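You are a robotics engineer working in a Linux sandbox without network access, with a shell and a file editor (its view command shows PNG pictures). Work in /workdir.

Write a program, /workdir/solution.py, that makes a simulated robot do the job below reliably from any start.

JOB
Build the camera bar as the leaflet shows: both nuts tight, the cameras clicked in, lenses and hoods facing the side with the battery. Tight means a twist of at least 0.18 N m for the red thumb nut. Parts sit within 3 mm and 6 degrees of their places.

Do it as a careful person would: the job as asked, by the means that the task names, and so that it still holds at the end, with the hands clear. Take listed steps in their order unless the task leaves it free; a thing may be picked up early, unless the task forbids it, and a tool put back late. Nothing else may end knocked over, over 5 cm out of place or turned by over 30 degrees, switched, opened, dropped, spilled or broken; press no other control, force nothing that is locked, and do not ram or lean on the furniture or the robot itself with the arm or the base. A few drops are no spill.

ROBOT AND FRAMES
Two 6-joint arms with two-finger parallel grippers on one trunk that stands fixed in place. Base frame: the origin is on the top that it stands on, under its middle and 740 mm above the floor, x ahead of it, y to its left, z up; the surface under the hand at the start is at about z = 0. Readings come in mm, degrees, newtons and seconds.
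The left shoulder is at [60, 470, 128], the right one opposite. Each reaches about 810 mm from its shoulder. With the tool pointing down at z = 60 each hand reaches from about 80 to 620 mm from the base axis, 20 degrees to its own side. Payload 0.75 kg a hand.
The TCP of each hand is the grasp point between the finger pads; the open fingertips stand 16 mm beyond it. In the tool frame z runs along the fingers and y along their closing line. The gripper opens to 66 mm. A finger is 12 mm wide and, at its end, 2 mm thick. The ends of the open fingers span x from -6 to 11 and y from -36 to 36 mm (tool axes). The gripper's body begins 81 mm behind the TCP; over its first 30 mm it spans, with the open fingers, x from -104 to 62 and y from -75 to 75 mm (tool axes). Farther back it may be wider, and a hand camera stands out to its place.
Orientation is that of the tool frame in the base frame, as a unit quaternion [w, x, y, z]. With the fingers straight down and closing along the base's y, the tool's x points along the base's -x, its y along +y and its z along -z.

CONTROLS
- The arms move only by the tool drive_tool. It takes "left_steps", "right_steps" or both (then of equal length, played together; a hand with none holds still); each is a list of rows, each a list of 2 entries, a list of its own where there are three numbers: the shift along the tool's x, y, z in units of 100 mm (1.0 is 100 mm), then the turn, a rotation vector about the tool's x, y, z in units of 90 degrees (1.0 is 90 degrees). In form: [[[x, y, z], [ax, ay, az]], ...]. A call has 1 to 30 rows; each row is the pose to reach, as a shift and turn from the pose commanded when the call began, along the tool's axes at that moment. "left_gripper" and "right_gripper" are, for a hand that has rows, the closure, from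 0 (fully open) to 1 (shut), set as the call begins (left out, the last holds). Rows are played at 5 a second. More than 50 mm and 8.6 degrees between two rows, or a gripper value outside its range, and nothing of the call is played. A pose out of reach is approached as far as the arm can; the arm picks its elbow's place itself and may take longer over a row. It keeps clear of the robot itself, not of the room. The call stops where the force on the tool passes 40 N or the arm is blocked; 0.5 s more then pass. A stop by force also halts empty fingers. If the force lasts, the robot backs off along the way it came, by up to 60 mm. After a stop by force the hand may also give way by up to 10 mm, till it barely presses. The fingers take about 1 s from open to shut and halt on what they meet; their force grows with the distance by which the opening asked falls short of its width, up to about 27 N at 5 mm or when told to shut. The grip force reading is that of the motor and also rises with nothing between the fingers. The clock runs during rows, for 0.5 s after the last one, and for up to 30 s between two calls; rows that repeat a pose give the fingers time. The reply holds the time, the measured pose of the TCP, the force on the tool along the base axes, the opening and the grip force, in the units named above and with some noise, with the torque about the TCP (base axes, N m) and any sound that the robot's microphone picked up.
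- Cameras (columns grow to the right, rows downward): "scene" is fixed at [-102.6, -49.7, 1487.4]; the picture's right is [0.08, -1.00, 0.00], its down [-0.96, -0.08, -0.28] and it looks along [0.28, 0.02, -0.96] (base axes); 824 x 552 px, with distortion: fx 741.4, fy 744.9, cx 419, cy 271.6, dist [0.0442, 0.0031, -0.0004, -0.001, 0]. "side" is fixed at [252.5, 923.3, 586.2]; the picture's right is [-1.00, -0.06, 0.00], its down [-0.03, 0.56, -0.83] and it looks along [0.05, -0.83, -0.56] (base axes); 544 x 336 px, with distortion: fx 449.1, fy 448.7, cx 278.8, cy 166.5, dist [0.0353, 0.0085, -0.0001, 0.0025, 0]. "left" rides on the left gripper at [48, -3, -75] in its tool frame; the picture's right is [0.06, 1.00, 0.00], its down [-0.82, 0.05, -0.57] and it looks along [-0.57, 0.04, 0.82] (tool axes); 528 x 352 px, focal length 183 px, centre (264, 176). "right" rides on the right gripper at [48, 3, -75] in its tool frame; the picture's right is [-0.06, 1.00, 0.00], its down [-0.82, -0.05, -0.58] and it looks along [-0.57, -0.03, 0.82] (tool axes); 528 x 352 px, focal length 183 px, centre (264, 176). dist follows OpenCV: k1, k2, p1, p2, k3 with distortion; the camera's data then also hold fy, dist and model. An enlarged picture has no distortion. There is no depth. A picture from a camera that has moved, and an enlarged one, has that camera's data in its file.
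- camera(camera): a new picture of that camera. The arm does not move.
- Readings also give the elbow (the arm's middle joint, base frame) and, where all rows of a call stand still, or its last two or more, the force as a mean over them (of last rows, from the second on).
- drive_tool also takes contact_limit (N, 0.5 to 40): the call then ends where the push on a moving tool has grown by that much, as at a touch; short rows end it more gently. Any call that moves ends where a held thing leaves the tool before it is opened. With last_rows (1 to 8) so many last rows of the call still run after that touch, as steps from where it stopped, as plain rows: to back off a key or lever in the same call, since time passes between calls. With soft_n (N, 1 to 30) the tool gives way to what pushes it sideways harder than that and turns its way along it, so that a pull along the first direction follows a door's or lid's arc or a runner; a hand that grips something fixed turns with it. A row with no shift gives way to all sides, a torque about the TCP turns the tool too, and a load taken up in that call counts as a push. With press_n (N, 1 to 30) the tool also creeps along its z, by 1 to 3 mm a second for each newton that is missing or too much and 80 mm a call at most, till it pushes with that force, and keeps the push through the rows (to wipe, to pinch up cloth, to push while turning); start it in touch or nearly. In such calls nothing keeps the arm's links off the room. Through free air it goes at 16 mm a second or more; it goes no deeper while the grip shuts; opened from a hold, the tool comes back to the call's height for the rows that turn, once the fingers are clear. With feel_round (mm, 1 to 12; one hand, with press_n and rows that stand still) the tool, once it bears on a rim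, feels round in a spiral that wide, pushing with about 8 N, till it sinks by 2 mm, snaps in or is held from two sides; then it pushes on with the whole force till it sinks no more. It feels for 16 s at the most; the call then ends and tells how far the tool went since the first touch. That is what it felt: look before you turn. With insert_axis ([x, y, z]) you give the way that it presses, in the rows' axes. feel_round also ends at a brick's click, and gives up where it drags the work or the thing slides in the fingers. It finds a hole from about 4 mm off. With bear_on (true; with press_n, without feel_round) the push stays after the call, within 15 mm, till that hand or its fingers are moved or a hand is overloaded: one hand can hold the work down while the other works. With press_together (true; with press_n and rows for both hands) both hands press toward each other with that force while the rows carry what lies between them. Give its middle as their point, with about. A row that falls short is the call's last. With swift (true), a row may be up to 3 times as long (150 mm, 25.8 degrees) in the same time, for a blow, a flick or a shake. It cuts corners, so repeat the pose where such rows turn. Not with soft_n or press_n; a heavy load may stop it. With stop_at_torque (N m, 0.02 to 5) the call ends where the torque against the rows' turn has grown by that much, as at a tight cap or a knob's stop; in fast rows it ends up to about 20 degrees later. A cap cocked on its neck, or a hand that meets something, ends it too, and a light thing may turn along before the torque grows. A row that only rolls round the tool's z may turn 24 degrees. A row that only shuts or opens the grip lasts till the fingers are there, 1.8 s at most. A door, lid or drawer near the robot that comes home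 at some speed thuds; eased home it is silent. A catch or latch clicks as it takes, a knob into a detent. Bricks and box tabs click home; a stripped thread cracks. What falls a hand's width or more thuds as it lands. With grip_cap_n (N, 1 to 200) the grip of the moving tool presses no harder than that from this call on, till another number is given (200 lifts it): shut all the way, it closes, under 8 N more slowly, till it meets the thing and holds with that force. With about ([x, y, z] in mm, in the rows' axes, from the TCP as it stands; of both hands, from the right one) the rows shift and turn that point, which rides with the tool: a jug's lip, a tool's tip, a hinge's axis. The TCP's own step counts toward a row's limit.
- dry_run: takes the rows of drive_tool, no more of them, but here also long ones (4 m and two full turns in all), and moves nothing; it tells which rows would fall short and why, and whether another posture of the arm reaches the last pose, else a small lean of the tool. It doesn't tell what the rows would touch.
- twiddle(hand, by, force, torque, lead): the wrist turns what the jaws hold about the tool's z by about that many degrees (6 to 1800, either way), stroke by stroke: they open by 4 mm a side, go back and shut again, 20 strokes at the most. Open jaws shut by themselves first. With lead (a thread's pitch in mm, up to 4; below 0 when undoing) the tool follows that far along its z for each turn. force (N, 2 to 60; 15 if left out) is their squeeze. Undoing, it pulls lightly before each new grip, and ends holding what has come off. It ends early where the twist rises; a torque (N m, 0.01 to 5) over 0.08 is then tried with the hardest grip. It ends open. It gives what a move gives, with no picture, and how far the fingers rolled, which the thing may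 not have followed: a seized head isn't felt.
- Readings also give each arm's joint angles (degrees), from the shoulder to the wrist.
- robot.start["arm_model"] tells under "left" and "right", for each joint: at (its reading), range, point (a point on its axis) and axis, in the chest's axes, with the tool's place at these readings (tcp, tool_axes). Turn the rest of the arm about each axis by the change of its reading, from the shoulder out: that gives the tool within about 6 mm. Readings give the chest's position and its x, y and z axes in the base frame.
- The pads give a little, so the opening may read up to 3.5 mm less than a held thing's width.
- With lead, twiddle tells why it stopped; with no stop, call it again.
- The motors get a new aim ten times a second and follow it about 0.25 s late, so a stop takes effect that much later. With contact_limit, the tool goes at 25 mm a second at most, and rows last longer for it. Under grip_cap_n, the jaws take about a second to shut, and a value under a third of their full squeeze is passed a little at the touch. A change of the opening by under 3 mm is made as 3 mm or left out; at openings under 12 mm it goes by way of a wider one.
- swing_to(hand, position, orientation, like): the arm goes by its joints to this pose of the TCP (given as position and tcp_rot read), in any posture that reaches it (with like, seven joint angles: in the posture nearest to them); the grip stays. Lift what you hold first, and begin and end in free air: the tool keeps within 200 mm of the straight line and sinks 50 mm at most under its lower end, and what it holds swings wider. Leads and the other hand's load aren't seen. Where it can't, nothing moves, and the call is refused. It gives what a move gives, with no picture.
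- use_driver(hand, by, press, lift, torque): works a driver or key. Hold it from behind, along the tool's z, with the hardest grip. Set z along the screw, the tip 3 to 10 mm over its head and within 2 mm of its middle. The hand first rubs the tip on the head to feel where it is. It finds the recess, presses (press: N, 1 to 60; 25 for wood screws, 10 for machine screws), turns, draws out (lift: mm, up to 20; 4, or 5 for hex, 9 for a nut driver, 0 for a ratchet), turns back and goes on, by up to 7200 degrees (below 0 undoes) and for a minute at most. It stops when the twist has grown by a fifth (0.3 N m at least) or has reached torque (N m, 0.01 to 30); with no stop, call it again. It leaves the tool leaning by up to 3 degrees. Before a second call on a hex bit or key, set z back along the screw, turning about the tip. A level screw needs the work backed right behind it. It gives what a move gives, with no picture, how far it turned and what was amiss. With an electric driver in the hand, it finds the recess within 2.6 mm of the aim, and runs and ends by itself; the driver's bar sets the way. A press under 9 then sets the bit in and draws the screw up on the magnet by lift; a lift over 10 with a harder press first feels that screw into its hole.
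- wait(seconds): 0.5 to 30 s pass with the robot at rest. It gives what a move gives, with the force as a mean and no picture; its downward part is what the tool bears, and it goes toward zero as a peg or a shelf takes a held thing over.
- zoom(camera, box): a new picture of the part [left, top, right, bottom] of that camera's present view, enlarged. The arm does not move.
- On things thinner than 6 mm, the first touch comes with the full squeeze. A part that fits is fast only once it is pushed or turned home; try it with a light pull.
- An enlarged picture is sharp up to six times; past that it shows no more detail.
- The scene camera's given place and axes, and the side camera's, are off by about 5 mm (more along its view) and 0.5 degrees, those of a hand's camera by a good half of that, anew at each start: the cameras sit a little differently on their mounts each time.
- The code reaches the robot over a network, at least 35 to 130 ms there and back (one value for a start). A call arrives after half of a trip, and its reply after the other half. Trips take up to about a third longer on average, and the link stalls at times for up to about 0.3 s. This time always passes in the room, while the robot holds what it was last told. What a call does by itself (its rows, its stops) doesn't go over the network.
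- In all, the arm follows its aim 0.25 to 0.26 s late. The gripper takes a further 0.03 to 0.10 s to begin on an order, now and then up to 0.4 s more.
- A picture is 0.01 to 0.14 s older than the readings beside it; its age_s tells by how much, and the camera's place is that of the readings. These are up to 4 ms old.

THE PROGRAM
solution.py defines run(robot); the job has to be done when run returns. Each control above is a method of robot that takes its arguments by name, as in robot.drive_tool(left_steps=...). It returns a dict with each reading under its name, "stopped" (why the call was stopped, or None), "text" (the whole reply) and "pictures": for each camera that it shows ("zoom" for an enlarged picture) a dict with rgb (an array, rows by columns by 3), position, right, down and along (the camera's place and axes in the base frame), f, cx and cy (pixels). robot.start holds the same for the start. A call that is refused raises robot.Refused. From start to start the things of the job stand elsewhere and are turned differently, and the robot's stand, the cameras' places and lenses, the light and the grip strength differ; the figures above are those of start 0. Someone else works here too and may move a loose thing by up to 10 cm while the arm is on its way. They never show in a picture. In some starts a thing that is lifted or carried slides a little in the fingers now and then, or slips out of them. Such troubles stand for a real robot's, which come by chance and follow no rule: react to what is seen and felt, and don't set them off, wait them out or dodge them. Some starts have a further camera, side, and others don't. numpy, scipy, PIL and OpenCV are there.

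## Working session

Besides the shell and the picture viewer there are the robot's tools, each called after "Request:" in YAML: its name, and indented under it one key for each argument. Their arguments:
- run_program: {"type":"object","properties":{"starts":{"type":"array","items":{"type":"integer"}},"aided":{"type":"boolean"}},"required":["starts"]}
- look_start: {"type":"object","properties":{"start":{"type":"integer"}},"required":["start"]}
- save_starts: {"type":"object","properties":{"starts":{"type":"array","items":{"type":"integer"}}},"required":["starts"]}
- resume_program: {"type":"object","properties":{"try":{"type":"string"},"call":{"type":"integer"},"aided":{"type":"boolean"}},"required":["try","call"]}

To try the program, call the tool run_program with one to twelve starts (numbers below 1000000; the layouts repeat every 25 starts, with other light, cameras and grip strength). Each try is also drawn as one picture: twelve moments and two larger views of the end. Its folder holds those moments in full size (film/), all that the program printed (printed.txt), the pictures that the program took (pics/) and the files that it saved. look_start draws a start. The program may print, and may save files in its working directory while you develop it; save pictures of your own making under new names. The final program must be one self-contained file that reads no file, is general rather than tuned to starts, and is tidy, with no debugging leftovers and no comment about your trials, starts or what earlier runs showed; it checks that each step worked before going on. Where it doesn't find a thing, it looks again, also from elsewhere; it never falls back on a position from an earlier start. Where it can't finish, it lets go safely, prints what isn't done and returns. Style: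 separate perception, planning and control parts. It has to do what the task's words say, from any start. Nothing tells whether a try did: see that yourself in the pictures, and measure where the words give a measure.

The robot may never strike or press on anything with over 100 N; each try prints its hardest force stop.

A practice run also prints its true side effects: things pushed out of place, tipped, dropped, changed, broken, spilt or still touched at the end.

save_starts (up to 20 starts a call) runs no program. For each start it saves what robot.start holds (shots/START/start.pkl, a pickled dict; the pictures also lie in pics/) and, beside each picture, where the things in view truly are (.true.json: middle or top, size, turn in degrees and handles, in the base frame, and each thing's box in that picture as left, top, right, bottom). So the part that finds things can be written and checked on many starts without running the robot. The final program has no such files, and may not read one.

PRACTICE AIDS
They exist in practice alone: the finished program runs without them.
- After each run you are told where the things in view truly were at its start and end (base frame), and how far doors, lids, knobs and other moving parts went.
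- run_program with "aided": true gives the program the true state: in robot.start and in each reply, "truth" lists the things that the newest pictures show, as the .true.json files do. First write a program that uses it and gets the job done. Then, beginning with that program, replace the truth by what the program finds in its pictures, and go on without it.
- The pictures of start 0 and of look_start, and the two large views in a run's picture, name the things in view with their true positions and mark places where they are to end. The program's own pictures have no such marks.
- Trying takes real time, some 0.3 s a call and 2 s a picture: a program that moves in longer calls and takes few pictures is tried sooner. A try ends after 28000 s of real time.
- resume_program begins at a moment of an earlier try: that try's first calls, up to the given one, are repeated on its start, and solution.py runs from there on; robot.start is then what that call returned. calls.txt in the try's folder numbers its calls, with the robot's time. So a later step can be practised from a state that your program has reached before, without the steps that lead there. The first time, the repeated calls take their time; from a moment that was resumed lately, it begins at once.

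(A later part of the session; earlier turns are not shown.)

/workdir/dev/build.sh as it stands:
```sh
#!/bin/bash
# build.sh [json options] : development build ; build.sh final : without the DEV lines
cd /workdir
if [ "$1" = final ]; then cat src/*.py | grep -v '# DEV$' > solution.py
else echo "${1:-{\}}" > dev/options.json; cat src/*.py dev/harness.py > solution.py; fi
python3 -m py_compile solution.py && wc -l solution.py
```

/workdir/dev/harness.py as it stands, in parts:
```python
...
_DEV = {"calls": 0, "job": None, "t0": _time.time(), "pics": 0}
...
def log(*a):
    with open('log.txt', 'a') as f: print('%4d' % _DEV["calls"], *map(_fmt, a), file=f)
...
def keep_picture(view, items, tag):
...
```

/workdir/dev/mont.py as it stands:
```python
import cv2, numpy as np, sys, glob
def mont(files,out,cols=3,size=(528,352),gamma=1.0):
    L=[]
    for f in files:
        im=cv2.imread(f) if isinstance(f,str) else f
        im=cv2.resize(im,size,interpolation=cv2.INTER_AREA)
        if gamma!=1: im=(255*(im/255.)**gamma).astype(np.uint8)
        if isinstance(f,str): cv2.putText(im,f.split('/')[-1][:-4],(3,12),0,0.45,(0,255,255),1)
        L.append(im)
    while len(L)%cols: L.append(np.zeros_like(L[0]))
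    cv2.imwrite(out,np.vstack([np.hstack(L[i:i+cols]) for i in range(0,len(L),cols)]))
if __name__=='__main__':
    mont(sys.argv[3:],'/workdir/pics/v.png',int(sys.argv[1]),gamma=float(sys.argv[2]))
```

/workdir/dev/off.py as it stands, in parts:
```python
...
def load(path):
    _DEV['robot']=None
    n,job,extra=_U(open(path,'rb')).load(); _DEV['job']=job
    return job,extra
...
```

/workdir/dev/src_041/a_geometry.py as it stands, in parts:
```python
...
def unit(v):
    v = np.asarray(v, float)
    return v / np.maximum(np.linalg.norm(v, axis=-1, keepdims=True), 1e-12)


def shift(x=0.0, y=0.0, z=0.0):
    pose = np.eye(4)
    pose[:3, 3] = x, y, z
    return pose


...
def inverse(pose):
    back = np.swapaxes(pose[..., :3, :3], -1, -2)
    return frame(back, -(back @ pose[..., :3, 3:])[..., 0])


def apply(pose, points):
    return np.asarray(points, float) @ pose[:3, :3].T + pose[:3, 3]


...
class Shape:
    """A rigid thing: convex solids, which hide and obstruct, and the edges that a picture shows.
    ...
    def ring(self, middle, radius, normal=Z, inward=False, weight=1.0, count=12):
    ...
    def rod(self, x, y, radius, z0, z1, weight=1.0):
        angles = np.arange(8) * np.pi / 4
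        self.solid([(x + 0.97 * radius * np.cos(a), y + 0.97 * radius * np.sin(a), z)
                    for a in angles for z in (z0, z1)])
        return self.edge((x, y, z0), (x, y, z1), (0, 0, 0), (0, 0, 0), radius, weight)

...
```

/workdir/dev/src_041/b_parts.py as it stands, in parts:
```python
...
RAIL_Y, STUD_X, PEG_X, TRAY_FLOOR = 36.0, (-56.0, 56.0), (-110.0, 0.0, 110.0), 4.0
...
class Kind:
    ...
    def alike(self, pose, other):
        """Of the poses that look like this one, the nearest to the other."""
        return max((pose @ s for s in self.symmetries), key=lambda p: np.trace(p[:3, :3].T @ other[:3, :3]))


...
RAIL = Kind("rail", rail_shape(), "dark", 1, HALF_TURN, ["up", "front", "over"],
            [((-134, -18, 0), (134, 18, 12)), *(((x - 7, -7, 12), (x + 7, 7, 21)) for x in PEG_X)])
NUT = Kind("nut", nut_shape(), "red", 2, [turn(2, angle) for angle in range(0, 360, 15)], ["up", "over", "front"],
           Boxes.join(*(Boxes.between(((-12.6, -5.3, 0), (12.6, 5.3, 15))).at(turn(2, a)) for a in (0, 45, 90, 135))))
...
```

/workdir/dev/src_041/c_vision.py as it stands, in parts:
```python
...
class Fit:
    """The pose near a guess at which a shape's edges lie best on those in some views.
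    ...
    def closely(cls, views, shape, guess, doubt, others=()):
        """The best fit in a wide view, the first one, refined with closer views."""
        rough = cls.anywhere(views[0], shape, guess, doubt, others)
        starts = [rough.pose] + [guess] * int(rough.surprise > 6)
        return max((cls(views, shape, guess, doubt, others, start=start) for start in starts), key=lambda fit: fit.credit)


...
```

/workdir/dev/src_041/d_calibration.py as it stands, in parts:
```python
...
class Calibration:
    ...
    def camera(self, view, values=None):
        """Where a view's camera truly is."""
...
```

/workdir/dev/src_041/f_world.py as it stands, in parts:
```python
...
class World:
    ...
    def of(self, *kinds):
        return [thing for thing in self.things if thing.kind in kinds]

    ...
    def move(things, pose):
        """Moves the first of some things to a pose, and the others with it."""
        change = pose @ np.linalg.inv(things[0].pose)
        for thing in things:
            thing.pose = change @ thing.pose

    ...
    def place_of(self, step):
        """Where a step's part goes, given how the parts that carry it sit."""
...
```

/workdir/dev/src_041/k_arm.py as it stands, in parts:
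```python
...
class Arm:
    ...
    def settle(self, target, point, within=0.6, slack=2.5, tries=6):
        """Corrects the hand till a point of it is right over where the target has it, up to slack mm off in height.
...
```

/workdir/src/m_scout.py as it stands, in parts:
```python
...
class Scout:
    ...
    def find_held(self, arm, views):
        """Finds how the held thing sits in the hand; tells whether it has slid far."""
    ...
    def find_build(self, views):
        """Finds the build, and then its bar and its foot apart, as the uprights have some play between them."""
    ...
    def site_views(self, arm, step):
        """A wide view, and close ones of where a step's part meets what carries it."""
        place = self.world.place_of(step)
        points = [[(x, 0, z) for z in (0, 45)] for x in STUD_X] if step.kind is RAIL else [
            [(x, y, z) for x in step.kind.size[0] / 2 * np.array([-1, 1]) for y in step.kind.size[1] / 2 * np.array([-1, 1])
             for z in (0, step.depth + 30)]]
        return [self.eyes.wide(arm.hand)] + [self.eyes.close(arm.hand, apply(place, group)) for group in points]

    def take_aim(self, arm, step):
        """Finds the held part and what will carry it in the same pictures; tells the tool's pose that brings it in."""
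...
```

```bash
cd /workdir && cat dev/harness.py | head -120; python3 - <<'E'
import json
d=json.load(open('/workdir/shots/5/pics/000_scene.true.json'))
for t in (d if isinstance(d,list) else d.get('things',d)):
    s=json.dumps(t)
    if 'nut' in s or 'upright' in s: print(s[:400])
E
```

```text
# ---- development harness ----
import io as _io, os as _os, pickle as _pickle, time as _time, json as _json, traceback as _tb
np.set_printoptions(precision=2, suppress=True, linewidth=200)
_DEV = {"calls": 0, "job": None, "t0": _time.time(), "pics": 0}
_OPT = _json.load(open('/workdir/dev/options.json'))
def _fmt(a):
    if isinstance(a, (float, np.floating)): return '%.2f' % a
    if isinstance(a, tuple): return '(' + ' '.join(_fmt(x) for x in a) + ')'
    if isinstance(a, np.ndarray): return '[' + ' '.join('%g' % round(float(x), 2) for x in a.ravel()) + ']'
    return str(a)
class Halt(BaseException): pass
def log(*a):
    with open('log.txt', 'a') as f: print('%4d' % _DEV["calls"], *map(_fmt, a), file=f)
def note_call(control, arguments, reply):
    _DEV["calls"] += 1
    lines = [l for l in reply["text"].split('\n') if 'sound' in l.lower() or 'heard' in l.lower() or 'microphone' in l.lower()]
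    if reply.get("stopped") or lines: log('    !', control, reply.get("stopped"), lines)
    with open('replies.txt', 'a') as f: print(_DEV["calls"], control, {k: v for k, v in arguments.items() if 'steps' not in k}, '\n   ', reply["text"].replace('\n', ' | '), file=f)
def note_lag(q, move, lag):
    with open('lags.txt', 'a') as f: print(*np.r_[q, move, lag].round(3), file=f)
def extra_text(reply):
    return ' | '.join(l for l in reply["text"].split('\n') if not l.startswith(('left_', 'right_', 'chest', 'left joints', 'right joints')))
def describe(t):
    if t is None: return None
    return '%s cost %.1f %s tilt %s/%d end %s w %g' % (t.hand, t.cost, 'last' if t.last else 'relay', '-' if t.start is None else int(tilt_between((t.start @ t.grasp.pose)[:3, 2], -Z)), tilt_between((t.end @ t.grasp.pose)[:3, 2], -Z), _fmt(t.end[:3, 3].round()), t.grasp.width)
def pack(view):
    return dict(vars(view), image=view.image.round().clip(0, 255).astype(np.uint8), blockers=[(s.corners, p) for s, p in view.blockers])
def unpack(d):
    view = View.__new__(View); vars(view).update(d); view.image = d["image"].astype(np.float32); view.blockers = []
    for corners, p in d["blockers"]:
        s = Shape()
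        for c in corners: s.solid(c)
        view.blockers.append((s, p))
    return view
def dump(tag, **items):
    _os.makedirs('dumps', exist_ok=True)
    things = [(t.kind.name, t.pose, t in _DEV["job"].world.built) for t in _DEV["job"].world.things]
    items = {k: [pack(v) for v in x] if k == "views" else x for k, x in items.items()}
    _pickle.dump(dict(items, things=things), open('dumps/%04d_%s.pkl' % (_DEV["calls"], tag), 'wb'))
def keep_picture(view, items, tag):
    if not _OPT.get("pictures", True): return
    if tag in _OPT.get("views", ()):
        _os.makedirs('views', exist_ok=True); d = dict(vars(view), image=view.image.round().astype(np.uint8), blockers=[(s.corners, p) for s, p in view.blockers])
        _pickle.dump((d, [(next((k.name for k in PARTS + [FOOT] if k.shape is s), None), p) for s, p in items]), open('views/%04d_%s.pkl' % (_DEV["calls"], tag), 'wb'))
    im = (255 * (np.clip(view.image[:, :, ::-1], 0, 255) / 255.) ** 0.7).astype(np.uint8).copy()
    for k, (shape, pose) in enumerate(items):
        c = Contour(view, shape, pose, [it for j, it in enumerate(items) if j != k])
        for p, h in zip(c.pixels, c.half):
            cv2.line(im, tuple(int(x) for x in (p - 0.4 * h) * 16), tuple(int(x) for x in (p + 0.4 * h) * 16), ((0, 255, 0), (255, 0, 255))[k % 2], 1, cv2.LINE_AA, 4)
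    _os.makedirs('dbg', exist_ok=True); cv2.imwrite('dbg/%04d_%s.jpg' % (_DEV["calls"], tag), im)
class _P(_pickle.Pickler):
    def persistent_id(self, o):
        if o is _DEV.get("robot"): return "robot"
        return self.names.get(id(o))
class _U(_pickle.Unpickler):
    def persistent_load(self, n): return _DEV["robot"] if n == "robot" else globals()[n]
def checkpoint(tag, extra=None):
    job = _DEV["job"]; log('== checkpoint', tag, 'sim %.0f s, real %.0f s, cpu %.0f s' % (job.link.reading["time"], _time.time() - _DEV["t0"], _time.process_time()))
    job.scout.calibration.sightings = []
    _os.makedirs('state', exist_ok=True)
    with open('state/%d.pkl' % _DEV["calls"], 'wb') as f:
        p = _P(f); p.names = {id(v): k for k, v in globals().items() if isinstance(v, (type, Kind)) and (isinstance(v, Kind) or v.__module__ == __name__)}
        keep = vars(job).pop("look_round", None); p.dump((_DEV["calls"], job, extra))
        if keep: job.look_round = keep
    if tag == _OPT.get("stop"): raise Halt()
def dev_begin(job):
    _DEV["robot"] = job.link.robot
    if job.link.reading.get("time", 1) > 0.5 or "left_position" not in job.link.reading: raise SystemExit
    _DEV["job"] = job
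    return job
_run = run
def run(robot):
    _DEV["robot"] = robot
    if robot.start.get("time", 1) < 0.5:
        if _OPT.get("fresh"):
            job = dev_begin(Job(robot)); job.persist(job.look_round); checkpoint("surveyed")
            exec(open(_OPT["fresh"]).read(), globals()); script(job, None); return
        with contextlib.suppress(Halt): _run(robot)
        return
    _DEV["calls"], job, extra = _U(open(_OPT["resume"], 'rb')).load(); _DEV["job"] = job
    for old, new in zip(job.world.steps, leaflet_steps()):
        for k, v in vars(new).items():
            if k not in ("thing", "carriers", "fast") and (k not in vars(old) or k in ("place", "depth", "entry", "snug", "lean", "proud", "gate")): setattr(old, k, v)
    for s in job.world.steps:
        if "fast" not in vars(s): s.fast = s.thing is not None
    for o, k, v in ((job.world, "doubted", []), (job.world, "shunned", []), (job.link, "clicks", 0), (job.handler, "intent", None), (job.handler, "fumbles", 0), (job.world, "far", 720.0), (job.mover, "trails", dict.fromkeys(HANDS, ()))): vars(o).setdefault(k, v)
    job.look_round = lambda: None
    if not isinstance(vars(job.world).get("missed"), dict): job.world.missed = {}
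    for t in job.world.things: vars(t).setdefault('vetted', True); vars(t).setdefault('familiar', True)
    for t in job.world.things: t.pose = frame(Rotation.from_matrix(t.pose[:3, :3]).as_matrix(), t.pose[:3, 3])
    for arm in job.arms.values(): arm.synced = False
    try:
        if _OPT.get("script"): exec(open(_OPT["script"]).read(), globals()); script(job, extra)
        else: job.build()
    except Halt: pass
    except (Failure, Mishap) as trouble: job.give_up(trouble)

if _OPT.get("skip_nudge"):
    _lay_flat, _skipped = Fitter.lay_flat, set()
    def _lay(self, arm, kind, held):
        if kind in (RECORDER, BATTERY) and kind not in _skipped:
            _skipped.add(kind); log("SABOTAGE", kind.name)
            if kind is BATTERY: arm.grip(58.0)
        else: _lay_flat(self, arm, kind, held)
    Fitter.lay_flat = _lay
{"name": "upright", "centre": [352.0, 346.0, 67.0], "size": [20.0, 20.0, 126.0], "yaw": -88.0, "tilt": 0, "foot_top_z": [4.0, 130.0], "box": [451, 454, 468, 474]}
{"name": "upright", "centre": [354.0, 281.0, 67.0], "size": [20.0, 20.0, 126.0], "yaw": -88.0, "tilt": 0, "foot_top_z": [4.0, 130.0], "box": [437, 423, 452, 441]}
{"name": "red thumb nut", "centre": [321.0, 239.0, 12.0], "size": [26.0, 26.0, 15.0], "yaw": 109.0, "tilt": 0, "foot_top_z": [4.0, 19.0], "box": [443, 397, 457, 411]}
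{"name": "red thumb nut", "centre": [440.0, -132.0, 8.0], "size": [26.0, 26.0, 15.0], "yaw": 23.0, "tilt": 0, "foot_top_z": [0.0, 15.0], "box": [317, 252, 331, 265]}
```

```bash
cd /workdir && sed -n 1,17p src/b_parts.py; sed -n '/^class Fit/,$p' src/c_vision.py
```

```text
# ======================================================================================
# GEOMETRY: the parts, with z up as they are built in, x along the rail and -y to the front
# ======================================================================================

def foot_shape():
    shape = Shape().box((-125, -66, 0), (125, 66, 14), radius=1.6, corner=8.4)
    for x in STUD_X:
        shape.fence((x, RAIL_Y), (10.6, 10.6), (15.3, 15.3), 14, 40, 0.5, 1.7)
    shape.fence((-60, -30), (50.9, 14.9), (53.55, 17.55), 14, 28, 0.1, 1.0)
    return shape.fence((60, -28), (45.9, 25.9), (48.55, 28.55), 14, 24, 0.1, 1.0)


def stud_shape():
    return Shape().rod(0, 0, 2.95, 100, 125.3).ring(np.array([0, 0, 126.0]), 2.3, count=8)


class Fit:
    """The pose near a guess at which a shape's edges lie best on those in some views.

    score is the share of the edges that is found, seen their length in pieces, merit what speaks for the pose
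    against other ways to lie, surprise its squared distance from the guess in standard deviations, credit the
    score less a toll for that, and information the inverse covariance of its twist from the pictures alone.
    """

    def __init__(self, views, shape, guess, doubt, others=(), reaches=(6, 4, 3, 2), start=None):
        self.pose, prior = guess if start is None else start, np.linalg.inv(doubt)
        for reach in reaches:
            contours = [(view, Contour(view, shape, self.pose, others).search(view, reach)) for view in views]
            for blur in reach * np.array([0.6, 0.45, 0.35, 0.3]):
                self.information, pull = np.eye(6) * 1e-6, -prior @ twist_between(guess, self.pose)
                for view, contour in contours:
                    apart, sure = contour.match(view, self.pose, blur)
                    rows = contour.rows(view, self.pose, self.pose[:3, 3])
                    weighted = rows.T * (sure * contour.weight / blur ** 2)
                    self.information, pull = self.information + weighted @ rows, pull + weighted @ apart
                self.pose = nudged(self.pose, np.linalg.solve(self.information + prior, pull))
        self.seen = sum(contour.weight.sum() for _, contour in contours)
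        self.score = sum(c.match(view, self.pose, 0.7)[1] @ c.weight for view, c in contours) / (self.seen + 2.0)
        self.doubt, self.merit = np.linalg.inv(self.information + prior), self.seen * (self.score - 0.45)
        moved = twist_between(guess, self.pose)
        self.surprise = min(moved @ prior @ moved, 50.0)
        self.credit = self.score - 0.004 * self.surprise

    @classmethod
    def anywhere(cls, view, shape, guess, doubt, others=(), count=6):
        """The best fit within the whole of the doubt, which may be many pixels wide."""
        starts = [guess] + likely_poses(view, shape, guess, doubt, others, count)
        return max((cls([view], shape, guess, doubt, others, (5, 3, 2), start) for start in starts),
                   key=lambda fit: fit.credit)

    @classmethod
    def closely(cls, views, shape, guess, doubt, others=()):
        """The best fit in a wide view, the first one, refined with closer views."""
        rough = cls.anywhere(views[0], shape, guess, doubt, others)
        starts = [rough.pose] + [guess] * int(rough.surprise > 6)
        return max((cls(views, shape, guess, doubt, others, start=start) for start in starts), key=lambda fit: fit.credit)


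class Lie:
    """How a loose thing lies in some views: the fit of its shape, and whether that is flat on its level or askew.

    expected tells that it lies much as it was guessed to.
    """

    FLAT = np.diag([4.0, 4.0, 0.6, 0.25, 0.25, 4.0]) ** 2
    ASKEW = np.diag([4.0, 4.0, 6.0, 10.0, 10.0, 6.0]) ** 2

    def __init__(self, views, kind, guess, flat, others):
        self.views, self.kind, self.others, self.flat, self.expected = views, kind, others, flat, True
        self.fit = Fit.closely(views, kind.shape, guess, self.FLAT if flat else self.ASKEW / 4, others)

    def reconsider(self, level):
        """Tries all ways in which the thing could lie there, and takes one that suits clearly better."""
        base = np.r_[apply(self.fit.pose, self.kind.middle)[:2], level]
        for flat, doubt in ((True, self.FLAT), (False, self.ASKEW)):
            starts = self.likely_ways(base, flat)[:14]
            rough = [Fit(self.views[:1], self.kind.shape, start, doubt, self.others, (7, 5, 3, 2)) for start in starts]
            fits = [Fit(self.views, self.kind.shape, starts[k], doubt, self.others, start=rough[k].pose)
                    for k in np.argsort([-fit.merit for fit in rough])[:5]]
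            best = max(fits, key=lambda fit: fit.merit, default=self.fit)
            log("  reconsidered", flat, self.fit.score, self.fit.merit, best.score, best.merit, best.pose[2, :3])  # DEV
            if best.merit > self.fit.merit + (1.5 + 0.02 * best.seen) * (-1 if flat and not self.flat else 1):
                self.fit, self.flat, self.expected = best, flat, False
        if self.kind in ENDS:
            end, length = ENDS[self.kind]
            fits = [Fit(self.views, self.kind.shape, pose, self.FLAT / 4, self.others)
                    for pose in (self.fit.pose, self.fit.pose @ shift(z=length) @ turn(0, 180))]
            ends = [Fit(self.views, end, fit.pose, self.FLAT / 25, (), (4, 2)) for fit in fits]
            merits = [fit.seen * (fit.score - 0.27) for fit in ends]
            log("  ends", fits[0].score, fits[1].score, *merits)  # DEV
            if fits[1].score > fits[0].score - 0.15 and merits[1] > merits[0] + 0.5:
                self.fit = fits[1]

    def convinces(self, familiar):
        """Whether the thing is there; as many a box suits some way to lie, a new one has to show its colour too."""
        view, kind, fit = self.views[-1], self.kind, self.fit
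        if familiar and self.expected:
            return shows(view, kind, fit)
        return fit.score > (0.45 if kind is NUT else 0.6) and coloured(view, kind, fit.pose) and self.has_own_edges()

    def has_own_edges(self):
        """Whether the close view shows the thing's edges also where known things have none."""
        view = self.views[-1]
        contour = Contour(view, self.kind.shape, self.fit.pose, self.others).search(view, 2)
        weight = contour.weight.copy()
        for shape, pose in self.others:
            known = Contour(view, shape, pose, spacing=6.0).pixels
            weight[np.linalg.norm(contour.pixels[:, None] - known, axis=-1).min(axis=1, initial=np.inf) < 8] = 0.0
        log("   own edges", contour.match(view, self.fit.pose, 1.0)[1] @ weight / (weight.sum() + 2.0), weight.sum())  # DEV
        return contour.match(view, self.fit.pose, 1.0)[1] @ weight > (0.3 if self.kind is NUT else 0.45) * (weight.sum() + 2.0)

    def likely_ways(self, base, flat):
        """For each way to lie and each half turn, the pose near a point that suits the wide view best, in their order."""
        view, kind, random = self.views[0], self.kind, np.random.default_rng(0)
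        edges, reach = EdgeMap(view.image, 3), min(10 + kind.size.max() / 7, 28)
        slides = np.array(list(itertools.product(*[np.arange(-reach, reach, 2.5)] * 2, (0,) if flat else (0, 12))))
        leans = [np.eye(4)] + [turn(axis, angle) for axis in (0, 1) for angle in (-22, 22, 45) if not flat]
        found = []
        for rest, lean, yaws in itertools.product(kind.rests, leans, np.arange(0, 360, 10).reshape(2, -1)):
            tried = []
            for spin in (turn(2, yaw) @ lean @ LYING[rest] for yaw in yaws):
                pose = shift(*base + kind.height(spin) / 2 * Z) @ spin @ shift(*-kind.middle)
                contour = Contour(view, kind.shape, pose, self.others)
                some = random.permutation(len(contour.points))[:50]
                if len(some) > 5:
                    pixels = view.project(apply(pose, contour.points[some]) + slides[:, None])[0]
                    scores = edges.score(pixels, contour.normal[some], contour.weight[some])
                    tried.append((scores.max(), shift(*slides[scores.argmax()]) @ pose))
            found += sorted(tried, key=lambda entry: -entry[0])[:1]
        return [pose for _, pose in sorted(found, key=lambda entry: -entry[0])]


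def fit_pinched(views, kind, guess, pinch, others):
    """The fit of a thing between the finger pads, where it can slide along them and turn about their closing line."""
    def fit_near(pose, slide, swing):
        lever = np.eye(6)
        lever[:3, 3:] = np.radians(np.cross(np.eye(3), pose[:3, 3] - pinch[:3, 3])).T
        doubt = lever @ doubt_in(pinch, [slide, 0.8, slide, 0.7, swing, 0.7]) @ lever.T
        return Fit.closely(views, kind.shape, pose, doubt, others)

    fit = fit_near(guess, 2.0, 3.0)
    if fit.score > 0.64:
        return fit
    swung = [pinch @ turn(1, angle) @ inverse(pinch) @ guess for angle in (-36, -18, 0, 18, 36)]
    slid = max((fit_near(pose, 9.0, 7.0) for pose in swung), key=lambda fit: fit.merit)
    log("  slid?", fit.score, slid.score, slid.seen, twist_between(guess, slid.pose))  # DEV
    return slid if slid.score > max(fit.score + 0.08, 0.62) else fit


def tints(image):
    """Redness, blueness and lightness on a logarithmic scale."""
    red, green, blue = np.moveaxis(np.log(image + 4.0), -1, 0)
    return np.stack([red - green, blue - green, (red + green + blue) / 3], axis=-1)


def coloured(view, kind, pose):
    """Whether what a view shows within a kind's outline could be its colour."""
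    tint, free = tints(view.image), view.unblocked(0)
    body = tint[view.silhouette(kind.shape, pose, -2) & free]
    ring = tint[view.silhouette(kind.shape, pose, 22) & ~view.silhouette(kind.shape, pose, 4) & free]
    if not len(body) or not len(ring):
        return False
    seen = np.median(body, axis=0) - Z * np.median(ring[:, 2])
    log("   colour", seen)  # DEV
    return all(low < value < high for value, (low, high) in zip(seen, CLOSE_COLOURS[kind.colour]))


def shows(view, kind, fit):
    """Whether a fit is good enough to be a thing of its kind; a knurled nut may be told by its redness instead."""
    if kind is not NUT or fit.score > 0.62:
        return fit.score > 0.5
    redness, body = tints(view.image)[..., 0], view.silhouette(kind.shape, fit.pose, -2) & view.unblocked(0)
    return fit.score > 0.2 and body.any() and (redness[body] > np.percentile(redness, 20) + 0.3).mean() > 0.7


def tints_on_face(view, pose, points, normal, others):
    """The tints at those points of a face that a view shows from well in front, with nothing in their way."""
    points = apply(pose, points + normal)
    pixels, depth = view.project(points)
    facing = unit(view.pose[:3, 3] - points) @ (pose[:3, :3] @ normal) > 0.3
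    return tints(view.sample(pixels))[facing & (depth > 0) & view.inside(pixels, 3) & ~view.hidden(points, others)]


def label_vote(view, pose, others):
    """1 if a view shows the label where a battery at a pose has it, -1 if it shows the blue body there, else 0."""
    label = tints_on_face(view, pose, BATTERY.spots[:, 0], Y, others)
    body = tints(view.image[view.silhouette(BATTERY.shape, pose, -1)])
    if len(label) < 2 or not len(body):
        return 0
    blue = np.r_[unit(COLOURS["blue"][:2]), 0.0]
    log("   label", np.percentile(body @ blue, 80) - label @ blue)  # DEV
    return 1 if np.median(label @ blue) < np.percentile(body @ blue, 80) - 0.2 else -1


def lens_vote(view, pose, others):
    """1 if a view shows a camera's lenses darker than nearly all round them, -1 if it shows none there, else 0."""
    circle, contrasts = np.array([turn(1, angle)[:3, 0] for angle in range(0, 360, 30)]), []
    for x, z, radius in LENSES:
        inner, outer = (tints_on_face(view, pose, (x, -14, z) + size * circle, -Y, others)[:, 2]
                        for size in (0.4 * radius, radius + 2.5))
        if min(len(inner), len(outer)) > 6:
            contrasts.append(np.percentile(outer, 30) - np.median(inner))
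    log("   lenses", np.array(contrasts)) if contrasts else None  # DEV
    return int(np.median(contrasts) > 0.33) - int(np.median(contrasts) < 0.17) if len(contrasts) > 1 else 0


def wall_votes(view, pose):
    """For each lookalike of a hood, 1 if the view shows its back wall, -1 if it shows the background there, else 0."""
    redness, free = tints(cv2.GaussianBlur(view.image, (0, 0), 1.0))[..., 0], view.unblocked(2)
    inner, outer = ([view.silhouette(HOOD.shape, pose @ alike, grow) for alike in HOOD.lookalikes] for grow in (-3, 3))
    votes = np.zeros(2)
    for k in (0, 1):
        wall, roof = inner[k] & ~outer[1 - k] & free, inner[0] & inner[1] & free
        beside = (cv2.dilate(wall.astype(np.uint8), np.ones((41, 41))) > 0) & ~outer[0] & ~outer[1] & free
        if min(wall.sum(), roof.sum(), beside.sum()) > 400:
            own, body = (np.median(redness[part]) - np.median(redness[beside]) for part in (wall, roof))
            log("   wall", k, wall.sum(), own, body)  # DEV
            votes[k] = (body > 0.15) * (int(own > 0.7 * body) - int(own < 0.35 * body))
    return votes


def votes_in(view, kind, pose, others=()):
    """How well each of a kind's lookalikes suits a view."""
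    if kind is HOOD:
        return wall_votes(view, pose)
    vote = {CAMERA: lens_vote, BATTERY: label_vote}.get(kind)
    return np.array([vote(view, pose @ alike, others) if vote else 0 for alike in kind.lookalikes], float)
```

```bash
cd /workdir && cat > dev/s40.py <<'E'
STUD = Shape().rod(0, 0, 2.95, 112, 125.3).ring(np.array([0, 0, 126.0]), 2.3, count=8)
def script(job, extra):
    arm, step = extra; scout, world, handler = job.scout, job.world, job.handler
    rng = np.random.default_rng(1)
    tool = scout.take_aim(arm, step)
    for trial in range(10):
        x = unit(tool[:3, 0] * (1, 1, 0)); y = np.cross(x, Z)
        handler.move(arm, shift(*-19 * x) @ shift(z=step.depth + 10) @ tool)
        views = scout.site_views(arm, step)
        scout.find_held(arm, views); scout.find_build(views)
        up = step.carriers[0].thing
        fit = Fit.closely(views, STUD, up.pose, np.diag([1.2, 1.2, 0.1, 0.05, 0.05, 0.05]) ** 2, [(NUT.shape, arm.thing.pose)])
        rail = world.of(RAIL)[0]
        byrail = min((apply(rail.pose, (s, 0, 26)) for s in STUD_X), key=lambda p: np.linalg.norm(p - apply(up.pose, (0, 0, 126))))
        top = apply(fit.pose, (0, 0, 126)); d0 = top - apply(up.pose, (0, 0, 126)); d1 = top - byrail
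        log("TRIAL", trial, "stud", fit.score, fit.seen, "vs upright", np.array([d0 @ x, d0 @ y]), "vs rail", np.array([d1 @ x, d1 @ y, d1[2]]), top)
        keep_picture(views[-1], [(NUT.shape, arm.thing.pose), (STUD, fit.pose)], "stud")
        truth = job.link.robot.camera(camera=arm.hand).get("truth", []); _DEV["calls"] += 1
        log("  truth", [(t["name"][:3], t["centre"], t["tilt"]) for t in truth if t["name"] in ("upright", "red thumb nut", "rail")], arm.thing.middle, up.middle)
        up.pose = fit.pose
        tool = NUT.alike(world.place_of(step), arm.thing.pose) @ arm.grasp.pose
        point = apply(inverse(arm.grasp.pose), (0, 0, 0))
        done = False
        for off in [(0, 0), (1, 0), (0.5, -0.9), (0.5, 0.9)][trial % 2:]:
            aim = shift(*off[0] * x + off[1] * y) @ tool
            handler.move(arm, shift(z=step.depth + 5) @ aim, pace=7)
            arm.settle(shift(z=step.depth + 4.5) @ aim, point)
            for deep in (4, 7):
                handler.move(arm, shift(z=step.depth - deep) @ aim, pace=4, free=False)
                landed = apply(arm.pose, point) - apply(tool, point)
                log("  LAND", off, np.array([landed @ x, landed @ y, landed[2] - step.depth]), arm.force)
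                done = landed[2] < step.depth - 3
                if done: break
            if done: break
        handler.move(arm, shift(z=step.depth + 10 - landed[2]) @ arm.pose, pace=5)
E
dev/build.sh '{"resume":"/workdir/runs/041_start30/state/226.pkl","script":"/workdir/dev/s40.py","pictures":true}'
```

```text
3114 solution.py
```

Request:
resume_program:
  try: "041_start30"
  call: 226
  aided: true

```text
start 30: the program ran to its end; ended at 566 s after 124 calls; force stops 0; side effects: cb nut0 is still touched; picture: runs/042_start30/film.png
truly, at the start (base frame, mm): camera bar foot middle [321.0, -50.0, 20.0], turned -93.0 degrees; upright middle [352.0, 346.0, 67.0], turned -88.0 degrees; upright middle [354.0, 281.0, 67.0], turned -88.0 degrees; camera rail middle [428.0, 249.0, 15.0], turned -88.0 degrees; camera cradle middle [186.0, -323.0, 10.0], turned -54.0 degrees; sun hood middle [183.0, -107.0, 14.0], turned 115.0 degrees; camera cradle middle [71.0, -199.0, 10.0], turned 81.0 degrees; sun hood middle [385.0, -347.0, 18.0], turned 3.0 degrees; camera cradle middle [396.0, -550.0, 10.0], turned -53.0 degrees; sun hood middle [304.0, -261.0, 18.0], turned 150.0 degrees; bar battery middle [253.0, 312.0, 36.0], turned 2.0 degrees; green recorder middle [290.0, 150.0, 18.0], turned -145.0 degrees; red thumb nut middle [321.0, 239.0, 12.0], turned 109.0 degrees; red thumb nut middle [440.0, -132.0, 8.0], turned 23.0 degrees; bar camera middle [455.0, -253.0, 35.0], turned -90.0 degrees; bar camera middle [456.0, -410.0, 18.0], turned 40.0 degrees
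truly, at the end (base frame, mm): camera bar foot middle [321.0, -50.0, 20.0], turned -93.0 degrees; upright middle [360.0, 4.0, 77.0], turned 177.0 degrees; upright middle [354.0, -108.0, 77.0], turned 87.0 degrees; camera rail middle [357.0, -52.0, 125.0], turned 87.0 degrees; camera cradle middle [186.0, -323.0, 10.0], turned -54.0 degrees; sun hood middle [183.0, -107.0, 14.0], turned 115.0 degrees; camera cradle middle [71.0, -199.0, 10.0], turned 81.0 degrees; sun hood middle [385.0, -347.0, 18.0], turned 3.0 degrees; camera cradle middle [396.0, -550.0, 10.0], turned -53.0 degrees; sun hood middle [304.0, -261.0, 18.0], turned 150.0 degrees; bar battery middle [253.0, 312.0, 36.0], turned 2.0 degrees; green recorder middle [290.0, 150.0, 18.0], turned -145.0 degrees; red thumb nut middle [362.0, 5.0, 155.0], turned -117.0 degrees; red thumb nut middle [440.0, -132.0, 8.0], turned 23.0 degrees; bar camera middle [455.0, -253.0, 35.0], turned -90.0 degrees; bar camera middle [456.0, -410.0, 18.0], turned 40.0 degrees
```

```bash
cd /workdir && grep "TRIAL\|LAND\|truth\|held" runs/042_start30/log.txt | sed 's/np.float64//g' | cut -c1-250; python3 dev/mont.py 3 1 $(ls runs/042_start30/dbg/*stud.jpg | head -3)
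```

```text
 228   held 0.75 51.41 [0.71 -0.12 -0.71 0.5 1.47 -0.08]
 231   held 0.76 47.50 [-0.03 -0.11 -0.02 0.46 -0.09 0.1]
 231 TRIAL 0 stud 0.63 8.22 vs upright [-0.82 1.22] vs rail [-1.42 -0.91 -0.15] [358.58 4.55 140.49]
 232   truth [('upr', [360.0, 4.0, 77.0], 0), ('upr', [354.0, -108.0, 77.0], 0), ('red', [340.0, 6.0, 155.0], 1), ('red', [440.0, -132.0, 8.0], 0)] [340.25 6.64 157.04] [359.53 5.76 77.48]
 234   LAND (0 0) [1.15 -0.43 -5.69] [8 -13.6 2.8]
 238   held 0.77 46.56 [0.21 -0.09 0.13 0.27 1.44 0.14]
 238 TRIAL 1 stud 0.61 8.28 vs upright [1.21 0.99] vs rail [-0.25 0.13 -0.13] [358.35 4.89 140.45]
 239   truth [('upr', [360.0, 4.0, 77.0], 0), ('upr', [354.0, -109.0, 77.0], 0), ('red', [339.0, 5.0, 154.0], 0), ('red', [440.0, -132.0, 8.0], 0)] [338.84 5.75 156.05] [357.7 5.95 77.45]
 241   LAND (1 0) [1.76 -0.34 -6.77] [9 -13.2 3.2]
 245   held 0.77 46.37 [0.14 -0.05 0.07 0.23 0.72 0.16]
 245 TRIAL 2 stud 0.67 8.39 vs upright [0.03 0.14] vs rail [-0.24 0.27 -0.11] [358.48 4.95 140.47]
 246   truth [('upr', [360.0, 4.0, 77.0], 0), ('upr', [354.0, -108.0, 77.0], 0), ('red', [338.0, 5.0, 155.0], 0), ('red', [440.0, -132.0, 8.0], 0)] [338.34 6.46 156.24] [358.9 5.03 77.47]
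 250   LAND (0 0) [0.75 -0.12 -6.64] [8.9 -14.1 3.7]
 254   held 0.78 46.62 [0.22 -0.14 -0.05 0.28 1.14 0.06]
 254 TRIAL 3 stud 0.67 8.49 vs upright [-0.81 -0.53] vs rail [-1.06 -0.29 -0.11] [358.5 4.99 140.44]
 255   truth [('upr', [360.0, 4.0, 77.0], 0), ('upr', [354.0, -108.0, 77.0], 0), ('red', [339.0, 5.0, 155.0], 1), ('red', [440.0, -132.0, 8.0], 0)] [339.14 6.19 156.64] [359.32 4.12 77.43]
 263   LAND (1 0) [1.09 0.08 -6.49] [9.5 -12.1 3]
 267   held 0.75 45.90 [0.28 0.06 -0.08 0.27 1.72 0.04]
 267 TRIAL 4 stud 0.63 8.58 vs upright [0.26 0.08] vs rail [-0.83 -0.23 -0.11] [358.33 3.92 140.44]
 268   truth [('upr', [360.0, 3.0, 77.0], 0), ('upr', [354.0, -108.0, 77.0], 0), ('red', [339.0, 5.0, 155.0], 1), ('red', [440.0, -132.0, 8.0], 0)] [338.85 5.58 156.43] [358.26 3.96 77.44]
 276   LAND (0 0) [0.18 -0.74 1.51] [6.9 -11.1 6.7]
 277   LAND (0 0) [1.32 -0.17 1.45] [-7 9.3 6.1]
 285   LAND (1 0) [1.7 -0.68 -6.67] [10.2 -12.6 2.5]
 289   held 0.75 45.08 [0.03 -0.08 0.33 0.47 0.93 -0.12]
 289 TRIAL 5 stud 0.67 8.67 vs upright [-0.1 -0.08] vs rail [-0.86 -0.35 -0.13] [358.51 4.19 140.46]
 290   truth [('upr', [360.0, 3.0, 77.0], 0), ('upr', [354.0, -108.0, 77.0], 0), ('red', [338.0, 4.0, 154.0], 0), ('red', [440.0, -132.0, 8.0], 0)] [338.51 5.27 155.43] [358.7 3.96 77.46]
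 298   LAND (1 0) [1.16 -0.56 -6.79] [9.2 -13.1 3.2]
 302   held 0.76 44.62 [-0 -0.07 0.28 0.43 1.33 -0.27]
 302 TRIAL 6 stud 0.66 8.71 vs upright [0.04 0.11] vs rail [-0.83 -0.23 -0.16] [358.27 3.92 140.26]
 303   truth [('upr', [360.0, 3.0, 77.0], 0), ('upr', [354.0, -108.0, 77.0], 0), ('red', [338.0, 4.0, 153.0], 0), ('red', [440.0, -132.0, 8.0], 0)] [338.17 5.1 154.3] [358.43 3.95 77.26]
 311   LAND (0 0) [1.71 -1.02 -5.48] [9 -13.1 4.2]
 315   held 0.77 44.81 [0.11 -0.02 -0.09 0.1 0.17 -0.17]
 315 TRIAL 7 stud 0.66 8.81 vs upright [0.51 -0.05] vs rail [-0.28 -0.25 -0.2] [359.31 4.38 140.39]
 316   truth [('upr', [360.0, 3.0, 77.0], 0), ('upr', [354.0, -108.0, 77.0], 0), ('red', [338.0, 4.0, 155.0], 1), ('red', [440.0, -132.0, 8.0], 0)] [338.66 5.44 155.78] [358.9 4.21 77.39]
 323   LAND (1 0) [0.87 -0.05 -6.75] [7.3 -9.7 1.6]
 327   held 0.77 45.16 [0.16 -0.05 0.06 0.26 0.74 -0.21]
 327 TRIAL 8 stud 0.66 8.72 vs upright [-0.55 0.75] vs rail [-0.82 0.45 -0.25] [358.84 4.07 140.37]
 328   truth [('upr', [360.0, 3.0, 77.0], 0), ('upr', [354.0, -108.0, 77.0], 0), ('red', [340.0, 5.0, 155.0], 1), ('red', [440.0, -132.0, 8.0], 0)] [340.31 6.14 155.95] [359.44 4.48 77.37]
 335   LAND (0 0) [0.03 -0.04 -1.35] [4.2 -4.9 -0.4]
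 336   LAND (0 0) [-0.29 -0 -5.04] [8.8 -11.1 2.4]
 340   held 0.77 43.67 [-0.26 0.02 0.67 0.52 0.74 -0.23]
 340 TRIAL 9 stud 0.64 9.32 vs upright [0.63 0.46] vs rail [-0.23 0.91 -0.29] [358.41 4.03 140.11]
 341   truth [('upr', [360.0, 3.0, 77.0], 0), ('upr', [354.0, -108.0, 77.0], 0), ('red', [339.0, 4.0, 155.0], 0), ('red', [440.0, -132.0, 8.0], 0)] [338.92 4.99 155.12] [358.3 4.04 77.12]
 349   LAND (1 0) [1.9 -1.58 -6.41] [-3.3 3.8 -7.2]
```

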